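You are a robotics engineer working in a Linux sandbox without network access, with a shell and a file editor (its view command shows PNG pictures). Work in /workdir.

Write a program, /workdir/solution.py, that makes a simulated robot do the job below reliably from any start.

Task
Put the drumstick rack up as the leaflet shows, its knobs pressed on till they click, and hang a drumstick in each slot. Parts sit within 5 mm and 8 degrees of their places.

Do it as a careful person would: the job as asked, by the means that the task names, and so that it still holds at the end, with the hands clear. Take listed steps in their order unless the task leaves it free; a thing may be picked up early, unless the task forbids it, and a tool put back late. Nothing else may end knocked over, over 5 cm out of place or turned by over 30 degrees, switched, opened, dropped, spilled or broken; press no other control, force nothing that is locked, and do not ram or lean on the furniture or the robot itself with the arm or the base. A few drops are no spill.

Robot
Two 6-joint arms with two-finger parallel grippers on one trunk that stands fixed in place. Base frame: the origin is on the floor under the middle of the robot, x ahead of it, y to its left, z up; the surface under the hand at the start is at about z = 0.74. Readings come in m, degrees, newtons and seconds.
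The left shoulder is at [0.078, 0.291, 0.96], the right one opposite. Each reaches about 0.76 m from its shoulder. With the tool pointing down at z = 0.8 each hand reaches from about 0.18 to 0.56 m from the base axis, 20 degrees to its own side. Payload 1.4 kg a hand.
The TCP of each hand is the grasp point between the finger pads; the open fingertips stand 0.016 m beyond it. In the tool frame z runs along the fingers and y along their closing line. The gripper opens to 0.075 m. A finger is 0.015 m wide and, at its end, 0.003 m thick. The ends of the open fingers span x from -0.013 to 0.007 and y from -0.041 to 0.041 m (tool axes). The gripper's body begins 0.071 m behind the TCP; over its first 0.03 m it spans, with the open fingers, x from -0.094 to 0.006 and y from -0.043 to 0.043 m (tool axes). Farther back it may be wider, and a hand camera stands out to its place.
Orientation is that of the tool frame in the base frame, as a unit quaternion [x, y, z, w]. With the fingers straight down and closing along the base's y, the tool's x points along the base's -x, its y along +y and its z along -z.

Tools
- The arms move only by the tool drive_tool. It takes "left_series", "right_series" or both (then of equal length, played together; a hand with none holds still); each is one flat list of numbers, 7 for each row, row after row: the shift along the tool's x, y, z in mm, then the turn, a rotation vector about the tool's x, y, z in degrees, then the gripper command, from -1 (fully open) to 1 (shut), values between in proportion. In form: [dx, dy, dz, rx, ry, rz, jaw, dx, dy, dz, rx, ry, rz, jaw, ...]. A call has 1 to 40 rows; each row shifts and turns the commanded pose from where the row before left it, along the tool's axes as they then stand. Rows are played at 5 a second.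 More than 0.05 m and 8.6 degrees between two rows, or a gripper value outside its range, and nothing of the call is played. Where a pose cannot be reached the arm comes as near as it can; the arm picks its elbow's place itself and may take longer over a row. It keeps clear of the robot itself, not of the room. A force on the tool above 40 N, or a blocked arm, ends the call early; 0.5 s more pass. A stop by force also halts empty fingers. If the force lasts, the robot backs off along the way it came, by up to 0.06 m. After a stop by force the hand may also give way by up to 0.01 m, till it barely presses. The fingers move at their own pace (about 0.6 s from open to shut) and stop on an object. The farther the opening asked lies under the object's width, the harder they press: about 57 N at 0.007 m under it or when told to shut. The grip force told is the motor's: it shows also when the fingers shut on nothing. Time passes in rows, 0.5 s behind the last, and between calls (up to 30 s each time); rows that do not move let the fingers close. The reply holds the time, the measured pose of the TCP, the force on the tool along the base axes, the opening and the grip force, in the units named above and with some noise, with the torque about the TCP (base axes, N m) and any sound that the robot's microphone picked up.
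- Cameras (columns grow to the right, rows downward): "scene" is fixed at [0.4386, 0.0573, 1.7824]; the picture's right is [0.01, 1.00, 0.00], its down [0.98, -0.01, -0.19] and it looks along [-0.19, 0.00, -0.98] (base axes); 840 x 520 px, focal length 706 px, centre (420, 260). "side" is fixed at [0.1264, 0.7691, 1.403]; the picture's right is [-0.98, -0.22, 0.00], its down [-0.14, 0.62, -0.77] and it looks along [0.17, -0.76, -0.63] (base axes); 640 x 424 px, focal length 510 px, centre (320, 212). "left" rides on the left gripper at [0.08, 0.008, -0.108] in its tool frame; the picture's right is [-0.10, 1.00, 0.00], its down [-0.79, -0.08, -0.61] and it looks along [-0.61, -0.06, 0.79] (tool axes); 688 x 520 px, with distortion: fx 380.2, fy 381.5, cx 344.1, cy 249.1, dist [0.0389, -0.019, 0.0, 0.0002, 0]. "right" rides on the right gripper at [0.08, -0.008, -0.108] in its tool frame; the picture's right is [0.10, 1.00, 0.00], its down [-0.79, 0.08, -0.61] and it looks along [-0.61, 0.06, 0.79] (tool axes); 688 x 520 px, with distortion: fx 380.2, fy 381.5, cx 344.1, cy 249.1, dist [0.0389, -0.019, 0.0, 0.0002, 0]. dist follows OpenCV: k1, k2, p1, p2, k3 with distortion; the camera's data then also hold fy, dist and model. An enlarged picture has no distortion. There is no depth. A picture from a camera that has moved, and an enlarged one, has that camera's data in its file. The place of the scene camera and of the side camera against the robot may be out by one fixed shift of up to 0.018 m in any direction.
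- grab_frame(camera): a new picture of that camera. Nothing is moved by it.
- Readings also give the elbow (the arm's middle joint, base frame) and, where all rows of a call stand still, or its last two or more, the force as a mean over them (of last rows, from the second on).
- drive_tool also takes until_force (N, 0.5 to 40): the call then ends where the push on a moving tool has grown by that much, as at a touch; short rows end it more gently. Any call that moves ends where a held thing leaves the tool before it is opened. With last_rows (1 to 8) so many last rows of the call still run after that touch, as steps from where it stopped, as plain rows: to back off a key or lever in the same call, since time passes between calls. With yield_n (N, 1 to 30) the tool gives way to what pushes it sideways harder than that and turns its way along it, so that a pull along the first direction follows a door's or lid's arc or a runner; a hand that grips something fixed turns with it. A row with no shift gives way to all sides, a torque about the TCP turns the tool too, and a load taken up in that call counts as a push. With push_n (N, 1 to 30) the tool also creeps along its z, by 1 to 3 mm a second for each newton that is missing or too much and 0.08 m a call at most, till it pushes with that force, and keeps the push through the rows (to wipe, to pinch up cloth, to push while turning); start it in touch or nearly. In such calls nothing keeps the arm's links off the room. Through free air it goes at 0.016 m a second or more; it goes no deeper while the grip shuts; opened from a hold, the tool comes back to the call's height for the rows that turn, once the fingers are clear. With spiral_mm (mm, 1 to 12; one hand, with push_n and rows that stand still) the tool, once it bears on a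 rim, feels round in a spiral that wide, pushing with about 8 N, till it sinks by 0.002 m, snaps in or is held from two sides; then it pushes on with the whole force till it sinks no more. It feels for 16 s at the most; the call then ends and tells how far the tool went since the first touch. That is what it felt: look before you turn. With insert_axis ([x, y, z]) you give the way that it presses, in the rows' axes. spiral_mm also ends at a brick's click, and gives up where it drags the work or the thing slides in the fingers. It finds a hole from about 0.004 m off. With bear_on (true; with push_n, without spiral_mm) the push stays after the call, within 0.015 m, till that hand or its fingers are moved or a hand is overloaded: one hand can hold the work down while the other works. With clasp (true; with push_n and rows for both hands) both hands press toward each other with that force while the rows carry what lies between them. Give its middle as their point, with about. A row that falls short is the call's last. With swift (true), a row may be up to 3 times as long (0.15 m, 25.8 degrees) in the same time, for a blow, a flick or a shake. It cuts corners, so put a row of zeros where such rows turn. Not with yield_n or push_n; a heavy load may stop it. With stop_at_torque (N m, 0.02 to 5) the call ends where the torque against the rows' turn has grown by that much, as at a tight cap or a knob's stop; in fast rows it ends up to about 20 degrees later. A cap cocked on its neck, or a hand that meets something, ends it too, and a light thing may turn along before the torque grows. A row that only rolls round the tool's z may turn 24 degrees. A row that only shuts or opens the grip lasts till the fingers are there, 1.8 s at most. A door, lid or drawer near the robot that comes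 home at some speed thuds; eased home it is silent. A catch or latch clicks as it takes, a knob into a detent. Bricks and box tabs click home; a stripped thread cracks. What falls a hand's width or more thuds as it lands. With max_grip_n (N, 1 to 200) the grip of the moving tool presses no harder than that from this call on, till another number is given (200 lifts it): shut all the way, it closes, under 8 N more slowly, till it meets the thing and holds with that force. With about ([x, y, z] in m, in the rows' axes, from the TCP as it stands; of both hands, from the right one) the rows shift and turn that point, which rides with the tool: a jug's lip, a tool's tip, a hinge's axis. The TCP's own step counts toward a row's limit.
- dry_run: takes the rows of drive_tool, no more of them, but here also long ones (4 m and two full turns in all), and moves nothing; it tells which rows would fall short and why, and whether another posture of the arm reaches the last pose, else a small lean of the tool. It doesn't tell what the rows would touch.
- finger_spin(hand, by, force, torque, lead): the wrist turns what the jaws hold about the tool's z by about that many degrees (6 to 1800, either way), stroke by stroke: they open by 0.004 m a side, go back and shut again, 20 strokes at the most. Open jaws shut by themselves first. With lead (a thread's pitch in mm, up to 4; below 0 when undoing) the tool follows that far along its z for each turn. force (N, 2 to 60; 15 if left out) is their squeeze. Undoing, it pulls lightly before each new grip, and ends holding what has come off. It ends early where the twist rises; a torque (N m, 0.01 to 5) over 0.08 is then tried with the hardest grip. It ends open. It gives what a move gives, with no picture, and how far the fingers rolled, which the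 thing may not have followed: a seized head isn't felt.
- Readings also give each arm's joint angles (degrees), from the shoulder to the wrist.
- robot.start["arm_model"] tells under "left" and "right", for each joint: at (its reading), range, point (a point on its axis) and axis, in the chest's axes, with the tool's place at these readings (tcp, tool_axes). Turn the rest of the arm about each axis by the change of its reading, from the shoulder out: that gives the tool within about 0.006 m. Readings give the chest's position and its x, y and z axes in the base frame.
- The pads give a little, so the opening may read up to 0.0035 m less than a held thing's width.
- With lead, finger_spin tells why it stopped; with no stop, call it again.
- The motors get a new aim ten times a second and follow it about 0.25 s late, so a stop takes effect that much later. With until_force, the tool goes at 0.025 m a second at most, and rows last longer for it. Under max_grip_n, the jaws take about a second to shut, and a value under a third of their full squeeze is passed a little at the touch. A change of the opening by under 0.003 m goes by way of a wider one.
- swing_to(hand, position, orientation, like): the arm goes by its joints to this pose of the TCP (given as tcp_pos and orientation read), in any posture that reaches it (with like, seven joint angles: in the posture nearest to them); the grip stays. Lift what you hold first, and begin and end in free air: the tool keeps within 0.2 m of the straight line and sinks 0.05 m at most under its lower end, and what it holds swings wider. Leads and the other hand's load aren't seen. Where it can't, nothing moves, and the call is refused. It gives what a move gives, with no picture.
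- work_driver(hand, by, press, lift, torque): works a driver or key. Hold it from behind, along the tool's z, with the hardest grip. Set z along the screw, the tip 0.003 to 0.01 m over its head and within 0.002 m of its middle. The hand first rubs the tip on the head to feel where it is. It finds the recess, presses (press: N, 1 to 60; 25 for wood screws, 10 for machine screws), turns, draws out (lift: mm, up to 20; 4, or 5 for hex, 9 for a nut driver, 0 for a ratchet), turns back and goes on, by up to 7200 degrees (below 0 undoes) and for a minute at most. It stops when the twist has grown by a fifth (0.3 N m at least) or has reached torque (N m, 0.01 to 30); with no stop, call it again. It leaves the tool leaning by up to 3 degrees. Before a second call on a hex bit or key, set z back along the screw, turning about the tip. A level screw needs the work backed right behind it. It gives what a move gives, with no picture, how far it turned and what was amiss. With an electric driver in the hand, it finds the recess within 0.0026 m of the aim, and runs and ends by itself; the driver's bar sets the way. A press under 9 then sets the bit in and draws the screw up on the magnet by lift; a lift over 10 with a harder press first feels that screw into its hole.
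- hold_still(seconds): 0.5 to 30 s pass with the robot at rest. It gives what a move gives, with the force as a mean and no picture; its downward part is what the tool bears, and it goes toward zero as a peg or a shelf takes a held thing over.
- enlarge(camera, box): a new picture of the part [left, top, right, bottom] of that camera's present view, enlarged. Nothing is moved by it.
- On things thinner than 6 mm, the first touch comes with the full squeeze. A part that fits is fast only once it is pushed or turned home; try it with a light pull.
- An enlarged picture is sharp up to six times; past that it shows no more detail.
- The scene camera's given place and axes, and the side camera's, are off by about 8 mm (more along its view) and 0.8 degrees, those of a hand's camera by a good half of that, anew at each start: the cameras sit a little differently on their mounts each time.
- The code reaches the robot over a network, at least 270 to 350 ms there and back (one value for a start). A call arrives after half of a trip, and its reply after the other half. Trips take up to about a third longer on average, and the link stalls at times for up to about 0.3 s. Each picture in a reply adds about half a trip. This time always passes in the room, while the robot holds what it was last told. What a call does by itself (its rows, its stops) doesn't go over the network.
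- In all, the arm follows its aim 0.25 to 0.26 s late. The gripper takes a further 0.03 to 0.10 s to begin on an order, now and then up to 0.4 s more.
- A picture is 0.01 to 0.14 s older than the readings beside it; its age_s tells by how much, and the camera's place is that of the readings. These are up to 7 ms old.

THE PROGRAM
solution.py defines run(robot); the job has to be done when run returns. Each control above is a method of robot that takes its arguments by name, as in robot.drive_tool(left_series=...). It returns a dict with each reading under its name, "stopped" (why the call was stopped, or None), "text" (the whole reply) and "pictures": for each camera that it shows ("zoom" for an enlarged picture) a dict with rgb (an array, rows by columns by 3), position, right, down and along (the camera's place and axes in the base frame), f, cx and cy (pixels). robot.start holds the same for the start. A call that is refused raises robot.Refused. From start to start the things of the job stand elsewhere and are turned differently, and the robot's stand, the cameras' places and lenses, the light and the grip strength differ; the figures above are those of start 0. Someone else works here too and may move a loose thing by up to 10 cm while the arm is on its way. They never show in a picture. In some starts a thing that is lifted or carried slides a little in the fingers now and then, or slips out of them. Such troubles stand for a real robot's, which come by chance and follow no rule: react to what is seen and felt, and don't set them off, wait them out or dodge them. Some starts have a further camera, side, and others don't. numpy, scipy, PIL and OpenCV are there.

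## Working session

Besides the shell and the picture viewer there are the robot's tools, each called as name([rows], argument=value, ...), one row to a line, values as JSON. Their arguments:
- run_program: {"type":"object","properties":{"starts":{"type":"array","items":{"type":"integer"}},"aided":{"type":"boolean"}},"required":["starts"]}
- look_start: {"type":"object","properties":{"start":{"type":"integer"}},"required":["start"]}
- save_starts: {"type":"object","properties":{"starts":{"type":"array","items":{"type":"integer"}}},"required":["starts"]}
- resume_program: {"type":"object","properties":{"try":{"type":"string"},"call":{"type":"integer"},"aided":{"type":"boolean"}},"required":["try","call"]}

Start 0 reads:
time_s: 0.0
left_tcp_pos: [0.2954, 0.1537, 1.0297]
left_orientation: [0.003, 1.0, 0.001, -0.002]
left_wrist_force: [0.1, 0.8, -0.2]
left_moment: [-0.01, 0.02, 0.0]
left_opening: 0.075
left_grip_force: 0.0
left_joint angles: [27.6, 10.8, 0.0, 81.4, 88.1, 90.0, 27.4]
left_elbow: [0.1221, 0.2681, 1.2191]
right_tcp_pos: [0.2688, -0.0558, 0.9698]
right_orientation: [-0.002, 1.0, 0.001, 0.004]
right_wrist_force: [0.2, -0.3, 0.4]
right_moment: [-0.01, -0.01, 0.0]
right_opening: 0.075
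right_grip_force: 0.0
right_joint angles: [44.1, 17.1, 0.0, 87.0, 75.5, 90.3, 43.9]
right_elbow: [0.1301, -0.2321, 1.2118]
chest position: [-0.0001, -0.0, 0.9601]
chest axes: [[1.0, 0.0, 0.0], [0.0, 1.0, 0.0], [0.0, 0.0, 1.0]]
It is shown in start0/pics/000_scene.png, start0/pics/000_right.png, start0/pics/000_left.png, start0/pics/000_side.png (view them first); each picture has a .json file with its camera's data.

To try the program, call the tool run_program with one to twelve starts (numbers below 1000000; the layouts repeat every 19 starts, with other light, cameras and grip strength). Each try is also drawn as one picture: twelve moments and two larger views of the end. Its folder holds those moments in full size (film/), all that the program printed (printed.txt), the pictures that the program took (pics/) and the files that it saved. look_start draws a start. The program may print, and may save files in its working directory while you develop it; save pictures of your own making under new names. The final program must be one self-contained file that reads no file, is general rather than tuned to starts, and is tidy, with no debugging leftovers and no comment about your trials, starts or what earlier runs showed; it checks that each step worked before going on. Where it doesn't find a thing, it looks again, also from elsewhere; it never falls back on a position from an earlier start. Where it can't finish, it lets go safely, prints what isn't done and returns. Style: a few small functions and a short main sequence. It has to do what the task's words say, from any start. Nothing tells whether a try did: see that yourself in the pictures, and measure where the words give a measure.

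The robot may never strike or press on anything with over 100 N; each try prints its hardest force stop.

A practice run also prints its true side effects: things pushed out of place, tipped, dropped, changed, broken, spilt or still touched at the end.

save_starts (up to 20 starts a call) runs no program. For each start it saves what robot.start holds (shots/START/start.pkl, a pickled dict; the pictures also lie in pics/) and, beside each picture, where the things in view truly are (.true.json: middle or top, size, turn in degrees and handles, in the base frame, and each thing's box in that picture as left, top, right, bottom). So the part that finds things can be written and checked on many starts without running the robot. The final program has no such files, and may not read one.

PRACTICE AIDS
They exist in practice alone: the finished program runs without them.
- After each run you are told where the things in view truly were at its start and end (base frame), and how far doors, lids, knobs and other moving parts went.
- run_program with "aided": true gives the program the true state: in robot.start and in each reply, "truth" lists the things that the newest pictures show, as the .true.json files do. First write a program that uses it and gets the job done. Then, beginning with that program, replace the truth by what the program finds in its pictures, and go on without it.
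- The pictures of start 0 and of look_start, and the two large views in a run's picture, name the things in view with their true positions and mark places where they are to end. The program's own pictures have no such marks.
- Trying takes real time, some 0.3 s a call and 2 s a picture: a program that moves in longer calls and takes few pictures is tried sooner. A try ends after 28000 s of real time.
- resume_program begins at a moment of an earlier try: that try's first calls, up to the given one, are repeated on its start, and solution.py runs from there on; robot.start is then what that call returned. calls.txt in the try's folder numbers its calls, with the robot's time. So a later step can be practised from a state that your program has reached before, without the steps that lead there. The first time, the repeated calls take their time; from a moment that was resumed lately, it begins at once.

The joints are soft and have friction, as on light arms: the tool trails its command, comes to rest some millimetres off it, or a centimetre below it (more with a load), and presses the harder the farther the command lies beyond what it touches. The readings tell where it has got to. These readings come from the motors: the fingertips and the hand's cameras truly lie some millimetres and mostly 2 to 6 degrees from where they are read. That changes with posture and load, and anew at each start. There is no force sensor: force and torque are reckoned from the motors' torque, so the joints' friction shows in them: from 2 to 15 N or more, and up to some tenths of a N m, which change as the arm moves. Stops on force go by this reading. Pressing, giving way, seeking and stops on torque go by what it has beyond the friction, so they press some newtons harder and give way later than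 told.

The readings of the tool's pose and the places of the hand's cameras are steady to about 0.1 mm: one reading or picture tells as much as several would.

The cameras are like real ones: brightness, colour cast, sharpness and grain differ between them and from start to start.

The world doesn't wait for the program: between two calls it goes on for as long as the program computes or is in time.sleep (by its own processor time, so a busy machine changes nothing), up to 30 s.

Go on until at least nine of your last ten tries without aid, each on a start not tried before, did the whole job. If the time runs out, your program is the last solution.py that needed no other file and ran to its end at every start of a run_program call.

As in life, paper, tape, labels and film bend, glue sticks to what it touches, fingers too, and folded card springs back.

```bash
cd /workdir; ls -laR . | head -60; cat start0/pics/*.json; nproc; free -g; python3 -c "import cv2, scipy, numpy; print(cv2.__version__, scipy.__version__, numpy.__version__)"; pip list 2>/dev/null | head -80
```

```text
.:
total 16
drwxr-xr-x  4 agent agent 4096 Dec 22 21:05 .
drwxr-xr-x 22 root  root  4096 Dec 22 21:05 ..
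drwxr-xr-x  2 agent agent 4096 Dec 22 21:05 pics
drwxr-xr-x  3 agent agent 4096 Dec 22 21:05 start0

./pics:
total 8
drwxr-xr-x 2 agent agent 4096 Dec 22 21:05 .
drwxr-xr-x 4 agent agent 4096 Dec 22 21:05 ..

./start0:
total 12
drwxr-xr-x 3 agent agent 4096 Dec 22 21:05 .
drwxr-xr-x 4 agent agent 4096 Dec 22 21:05 ..
drwxr-xr-x 2 agent agent 4096 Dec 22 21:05 pics

./start0/pics:
total 1936
drwxr-xr-x 2 agent agent   4096 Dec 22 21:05 .
drwxr-xr-x 3 agent agent   4096 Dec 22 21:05 ..
-rw-r--r-- 1 agent agent    267 Jan  1  1970 000_left.json
-rw-r--r-- 1 agent agent 426805 Jan  1  1970 000_left.png
-rw-r--r-- 1 agent agent    273 Jan  1  1970 000_right.json
-rw-r--r-- 1 agent agent 544788 Jan  1  1970 000_right.png
-rw-r--r-- 1 agent agent    197 Jan  1  1970 000_scene.json
-rw-r--r-- 1 agent agent 556757 Jan  1  1970 000_scene.png
-rw-r--r-- 1 agent agent    198 Jan  1  1970 000_side.json
-rw-r--r-- 1 agent agent 419157 Jan  1  1970 000_side.png
{"position": [0.2163, 0.1617, 1.1376], "right": [0.1, 0.9949, 0.0008], "down": [0.7884, -0.0797, 0.61], "along": [0.607, -0.0604, -0.7924], "f": 380.2, "cx": 344.1, "cy": 249.1, "fy": 381.5, "dist": [0.0389, -0.019, 0.0, 0.0002, 0], "model": "radial", "age_s": 0.019}{"position": [0.1888, -0.0639, 1.0765], "right": [-0.104, 0.9946, -0.0011], "down": [0.7809, 0.0823, 0.6193], "along": [0.6159, 0.0635, -0.7852], "f": 380.2, "cx": 344.1, "cy": 249.1, "fy": 381.5, "dist": [0.0389, -0.019, 0.0, 0.0002, 0], "model": "radial", "age_s": 0.032}{"position": [0.4386, 0.0573, 1.7824], "right": [0.0141, 0.9999, 0.0], "down": [0.9818, -0.0138, -0.1896], "along": [-0.1895, 0.0027, -0.9819], "f": 706.0, "cx": 420.0, "cy": 260.0, "age_s": 0.093}{"position": [0.1264, 0.7691, 1.403], "right": [-0.9754, -0.2204, 0.0], "down": [-0.1395, 0.6173, -0.7743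], "along": [0.1706, -0.7552, -0.6328], "f": 509.6, "cx": 320.0, "cy": 212.0, "age_s": 0.063}2
               total        used        free      shared  buff/cache   available
Mem:               3           0           3           0           0           3
Swap:              0           0           0
4.12.0 1.16.1 2.3.5
```

View /workdir/start0/pics/000_scene.png

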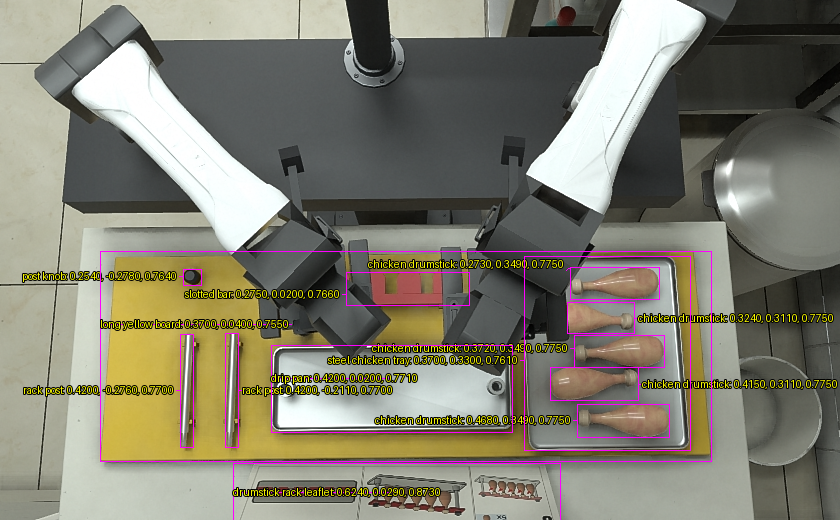

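View /workdir/start0/pics/000_right.png

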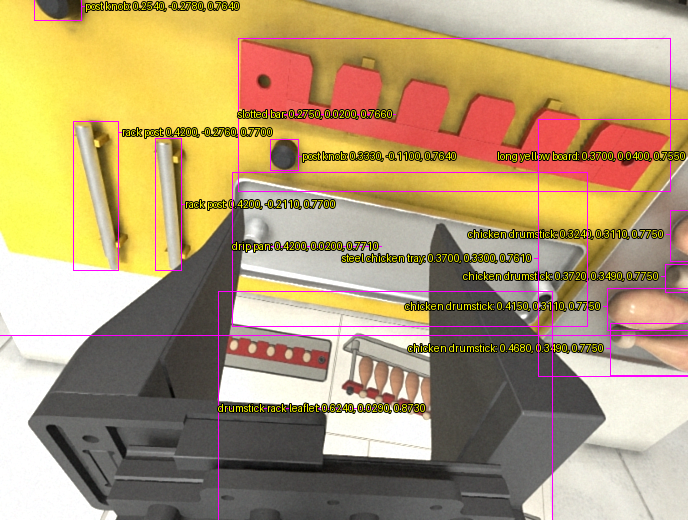

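View /workdir/start0/pics/000_left.png

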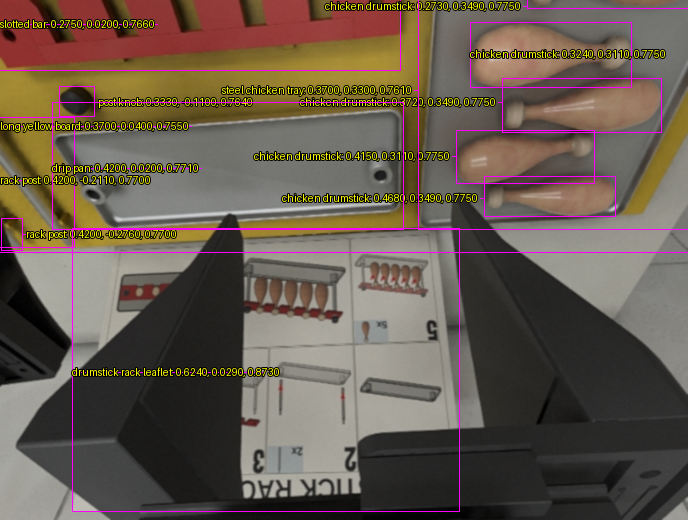

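View /workdir/start0/pics/000_side.png

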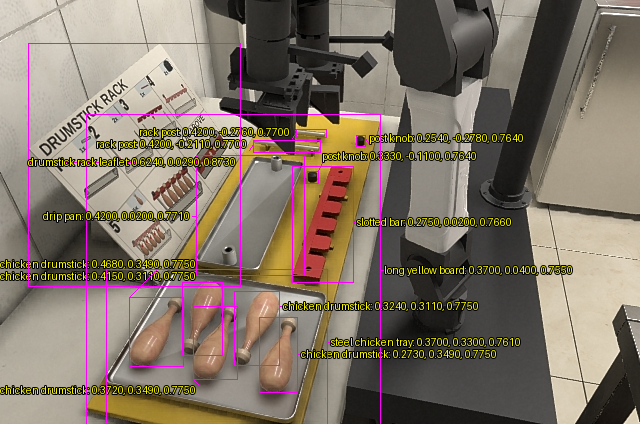

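save_starts(starts=[0,1,2,3,4,5,6,7,8,9,10,11,12,13,14,15,16,17,18])

```text
shots/0: start.pkl, pics/000_scene.true.json, pics/000_right.true.json, pics/000_left.true.json, pics/000_side.true.json
shots/1: start.pkl, pics/000_scene.true.json, pics/000_right.true.json, pics/000_left.true.json, pics/000_side.true.json
shots/2: start.pkl, pics/000_scene.true.json, pics/000_right.true.json, pics/000_left.true.json, pics/000_side.true.json
shots/3: start.pkl, pics/000_scene.true.json, pics/000_right.true.json, pics/000_left.true.json, pics/000_side.true.json
shots/4: start.pkl, pics/000_scene.true.json, pics/000_right.true.json, pics/000_left.true.json, pics/000_side.true.json
shots/5: start.pkl, pics/000_scene.true.json, pics/000_right.true.json, pics/000_left.true.json, pics/000_side.true.json
shots/6: start.pkl, pics/000_scene.true.json, pics/000_right.true.json, pics/000_left.true.json, pics/000_side.true.json
shots/7: start.pkl, pics/000_scene.true.json, pics/000_right.true.json, pics/000_left.true.json, pics/000_side.true.json
shots/8: start.pkl, pics/000_scene.true.json, pics/000_right.true.json, pics/000_left.true.json, pics/000_side.true.json
shots/9: start.pkl, pics/000_scene.true.json, pics/000_right.true.json, pics/000_left.true.json, pics/000_side.true.json
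shots/10: start.pkl, pics/000_scene.true.json, pics/000_right.true.json, pics/000_left.true.json, pics/000_side.true.json
shots/11: start.pkl, pics/000_scene.true.json, pics/000_right.true.json, pics/000_left.true.json, pics/000_side.true.json
shots/12: start.pkl, pics/000_scene.true.json, pics/000_right.true.json, pics/000_left.true.json, pics/000_side.true.json
shots/13: start.pkl, pics/000_scene.true.json, pics/000_right.true.json, pics/000_left.true.json, pics/000_side.true.json
shots/14: start.pkl, pics/000_scene.true.json, pics/000_right.true.json, pics/000_left.true.json, pics/000_side.true.json
shots/15: start.pkl, pics/000_scene.true.json, pics/000_right.true.json, pics/000_left.true.json, pics/000_side.true.json
shots/16: start.pkl, pics/000_scene.true.json, pics/000_right.true.json, pics/000_left.true.json, pics/000_side.true.json
shots/17: start.pkl, pics/000_scene.true.json, pics/000_right.true.json, pics/000_left.true.json, pics/000_side.true.json
shots/18: start.pkl, pics/000_scene.true.json, pics/000_right.true.json, pics/000_left.true.json, pics/000_side.true.json
```

```bash
cd /workdir; ls -R shots/0; cat shots/0/pics/000_scene.true.json; echo; python3 -c "
import pickle, numpy as np
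s=pickle.load(open('shots/0/start.pkl','rb'))
for k,v in s.items():
    if k=='pictures':
        for c,p in v.items(): print(c,{a:(b.shape if hasattr(b,'shape') and a=='rgb' else b) for a,b in p.items()})
    else: print(k,repr(v))
"
```

```text
shots/0:
pics
start.pkl

shots/0/pics:
000_left.json
000_left.png
000_left.true.json
000_right.json
000_right.png
000_right.true.json
000_scene.json
000_scene.png
000_scene.true.json
000_side.json
000_side.png
000_side.true.json
{"time_s": 0.0, "things": [{"name": "rack post", "centre": [0.42, -0.211, 0.77], "size": [0.012, 0.012, 0.16], "yaw": -90.0, "tilt": 90, "foot_top_z": [0.763, 0.777], "box": [225, 333, 238, 447]}, {"name": "rack post", "centre": [0.42, -0.276, 0.77], "size": [0.012, 0.012, 0.16], "yaw": -90.0, "tilt": 90, "foot_top_z": [0.763, 0.777], "box": [180, 334, 193, 447]}, {"name": "slotted bar", "centre": [0.275, 0.02, 0.766], "size": [0.336, 0.048, 0.009], "yaw": -90.0, "tilt": 0, "foot_top_z": [0.762, 0.771], "box": [346, 272, 469, 305]}, {"name": "chicken drumstick", "centre": [0.273, 0.349, 0.775], "size": [0.046, 0.038, 0.126], "yaw": 3.0, "tilt": 94, "foot_top_z": [0.751, 0.799], "box": [570, 267, 659, 299]}, {"name": "chicken drumstick", "centre": [0.324, 0.311, 0.775], "size": [0.046, 0.038, 0.126], "yaw": 176.0, "tilt": 94, "foot_top_z": [0.751, 0.799], "box": [567, 302, 634, 333]}, {"name": "chicken drumstick", "centre": [0.372, 0.349, 0.775], "size": [0.046, 0.038, 0.126], "yaw": 2.0, "tilt": 94, "foot_top_z": [0.751, 0.799], "box": [574, 335, 664, 367]}, {"name": "chicken drumstick", "centre": [0.415, 0.311, 0.775], "size": [0.046, 0.038, 0.126], "yaw": -175.0, "tilt": 94, "foot_top_z": [0.751, 0.799], "box": [550, 367, 638, 400]}, {"name": "chicken drumstick", "centre": [0.468, 0.349, 0.775], "size":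 [0.046, 0.038, 0.126], "yaw": -2.0, "tilt": 94, "foot_top_z": [0.751, 0.799], "box": [577, 404, 669, 437]}, {"name": "post knob", "centre": [0.333, -0.11, 0.764], "size": [0.022, 0.022, 0.02], "yaw": 165.0, "tilt": 0, "foot_top_z": [0.754, 0.774]}, {"name": "post knob", "centre": [0.254, -0.278, 0.764], "size": [0.022, 0.022, 0.02], "yaw": -41.0, "tilt": 0, "foot_top_z": [0.754, 0.774], "box": [183, 269, 201, 285]}, {"name": "long yellow board", "centre": [0.37, 0.04, 0.755], "size": [0.88, 0.3, 0.031], "yaw": -90.0, "tilt": 0, "foot_top_z": [0.74, 0.771], "box": [100, 251, 711, 461]}, {"name": "drip pan", "centre": [0.42, 0.02, 0.771], "size": [0.345, 0.12, 0.034], "yaw": -90.0, "tilt": 0, "foot_top_z": [0.754, 0.788], "box": [271, 345, 512, 432]}, {"name": "steel chicken tray", "centre": [0.37, 0.33, 0.761], "size": [0.23, 0.28, 0.014], "yaw": -90.0, "tilt": 0, "foot_top_z": [0.754, 0.768], "box": [524, 256, 690, 450]}, {"name": "drumstick rack leaflet", "centre": [0.624, 0.029, 0.873], "size": [0.42, 0.193, 0.265], "yaw": -91.0, "tilt": 0, "foot_top_z": [0.74, 1.005], "box": [233, 463, 560, 520]}]}
stopped None
text 'time_s: 0.0\nleft_tcp_pos: [0.2954, 0.1537, 1.0297]\nleft_orientation: [0.003, 1.0, 0.001, -0.002]\nleft_wrist_force: [0.1, 0.8, -0.2]\nleft_moment: [-0.01, 0.02, 0.0]\nleft_opening: 0.075\nleft_grip_force: 0.0\nleft_joint angles: [27.6, 10.8, 0.0, 81.4, 88.1, 90.0, 27.4]\nleft_elbow: [0.1221, 0.2681, 1.2191]\nright_tcp_pos: [0.2688, -0.0558, 0.9698]\nright_orientation: [-0.002, 1.0, 0.001, 0.004]\nright_wrist_force: [0.2, -0.3, 0.4]\nright_moment: [-0.01, -0.01, 0.0]\nright_opening: 0.075\nright_grip_force: 0.0\nright_joint angles: [44.1, 17.1, 0.0, 87.0, 75.5, 90.3, 43.9]\nright_elbow: [0.1301, -0.2321, 1.2118]\nchest position: [-0.0001, -0.0, 0.9601]\nchest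 axes: [[1.0, 0.0, 0.0], [0.0, 1.0, 0.0], [0.0, 0.0, 1.0]]'
time_s 0.0
left_tcp_pos [0.2954, 0.1537, 1.0297]
left_orientation [0.003, 1.0, 0.001, -0.002]
left_wrist_force [0.1, 0.8, -0.2]
left_moment [-0.01, 0.02, 0.0]
left_opening 0.075
left_grip_force 0.0
left_joint angles [27.6, 10.8, 0.0, 81.4, 88.1, 90.0, 27.4]
left_elbow [0.1221, 0.2681, 1.2191]
right_tcp_pos [0.2688, -0.0558, 0.9698]
right_orientation [-0.002, 1.0, 0.001, 0.004]
right_wrist_force [0.2, -0.3, 0.4]
right_moment [-0.01, -0.01, 0.0]
right_opening 0.075
right_grip_force 0.0
right_joint angles [44.1, 17.1, 0.0, 87.0, 75.5, 90.3, 43.9]
right_elbow [0.1301, -0.2321, 1.2118]
chest position [-0.0001, -0.0, 0.9601]
chest axes [[1.0, 0.0, 0.0], [0.0, 1.0, 0.0], [0.0, 0.0, 1.0]]
scene {'position': array([0.4386, 0.0573, 1.7824]), 'right': array([0.0141, 0.9999, 0.    ]), 'down': array([ 0.9818, -0.0138, -0.1896]), 'along': array([-0.1895,  0.0027, -0.9819]), 'f': 706.0, 'cx': 420.0, 'cy': 260.0, 'age_s': 0.093, 'rgb': (520, 840, 3)}
right {'position': array([ 0.1888, -0.0639,  1.0765]), 'right': array([-0.104 ,  0.9946, -0.0011]), 'down': array([0.7809, 0.0823, 0.6193]), 'along': array([ 0.6159,  0.0635, -0.7852]), 'f': 380.2, 'cx': 344.1, 'cy': 249.1, 'fy': 381.5, 'dist': array([ 0.0389, -0.019 ,  0.    ,  0.0002,  0.    ]), 'model': 'radial', 'age_s': 0.032, 'rgb': (520, 688, 3)}
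left {'position': array([0.2163, 0.1617, 1.1376]), 'right': array([1.000e-01, 9.949e-01, 8.000e-04]), 'down': array([ 0.7884, -0.0797,  0.61  ]), 'along': array([ 0.607 , -0.0604, -0.7924]), 'f': 380.2, 'cx': 344.1, 'cy': 249.1, 'fy': 381.5, 'dist': array([ 0.0389, -0.019 ,  0.    ,  0.0002,  0.    ]), 'model': 'radial', 'age_s': 0.019, 'rgb': (520, 688, 3)}
side {'position': array([0.1264, 0.7691, 1.403 ]), 'right': array([-0.9754, -0.2204,  0.    ]), 'down': array([-0.1395,  0.6173, -0.7743]), 'along': array([ 0.1706, -0.7552, -0.6328]), 'f': 509.6, 'cx': 320.0, 'cy': 212.0, 'age_s': 0.063, 'rgb': (424, 640, 3)}
arm_model {'left': {'at': [27.65, 10.81, 0.0, 81.36, 88.08, 90.01, 27.37], 'range': [[-148.0, 173.0], [-88.0, 118.0], [0.0, 0.0], [2.0, 175.0], [-88.0, 88.0], [2.0, 178.0], [-118.0, 118.0]], 'point': [[0.06, 0.3, -0.0409], [0.0777, 0.2907, 0.0], [0.0777, 0.2907, 0.0], [0.1215, 0.2677, 0.2593], [0.3404, 0.1531, 0.31], [0.3751, 0.1349, 0.2358], [0.34, 0.1533, 0.2007]], 'axis': [[0.0, 0.0, -1.0], [0.464, 0.8858, 0.0], [0.0, 0.0, 0.0], [0.464, 0.8858, 0.0], [0.464, 0.8858, 0.0], [0.8858, -0.464, -0.0043], [0.0038, -0.0022, 1.0]], 'slides': [False, False, False, False, False, False, False], 'tcp': [0.2955, 0.1538, 0.0699], 'tool_axes': [[-1.0, 0.0049, 0.0038], [0.0049, 1.0, 0.0022], [-0.0038, 0.0022, -1.0]]}, 'right': {'at': [44.14, 17.13, 0.0, 87.05, 75.46, 90.27, 43.9], 'range': [[-148.0, 173.0], [-88.0, 118.0], [0.0, 0.0], [2.0, 175.0], [-88.0, 88.0], [2.0, 178.0], [-118.0, 118.0]], 'point': [[0.06, -0.3, -0.0409], [0.0743, -0.2861, 0.0], [0.0743, -0.2861, 0.0], [0.1301, -0.2319, 0.2523], [0.3111, -0.0562, 0.2504], [0.3398, -0.0284, 0.1767], [0.3118, -0.0559, 0.1411]], 'axis': [[0.0, 0.0, 1.0], [-0.6964, 0.7176, 0.0], [0.0, 0.0, 0.0], [-0.6964, 0.7176, 0.0], [-0.6964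, 0.7176, 0.0], [-0.7176, -0.6964, -0.0064], [0.0079, 0.001, -1.0]], 'slides': [False, False, False, False, False, False, False], 'tcp': [0.2688, -0.0559, 0.0098], 'tool_axes': [[-1.0, -0.0042, -0.0079], [-0.0042, 1.0, 0.001], [0.0079, 0.001, -1.0]]}}
```

```bash
cd /workdir; mkdir -p tmp; python3 -c "
import cv2, numpy as np
ims=[cv2.resize(cv2.imread(f'shots/{i}/pics/000_scene.png'),(630,390),interpolation=cv2.INTER_AREA) for i in range(19)]
for i,im in enumerate(ims): cv2.putText(im,str(i),(5,25),0,0.9,(0,0,255),2)
ims.append(np.zeros_like(ims[0]));ims.append(np.zeros_like(ims[0]))
cv2.imwrite('tmp/a.png',np.vstack([np.hstack(ims[i*3:i*3+3]) for i in range(3)]))
cv2.imwrite('tmp/b.png',np.vstack([np.hstack(ims[i*3:i*3+3]) for i in range(3,7)]))
"
```

```text
(no output)
```

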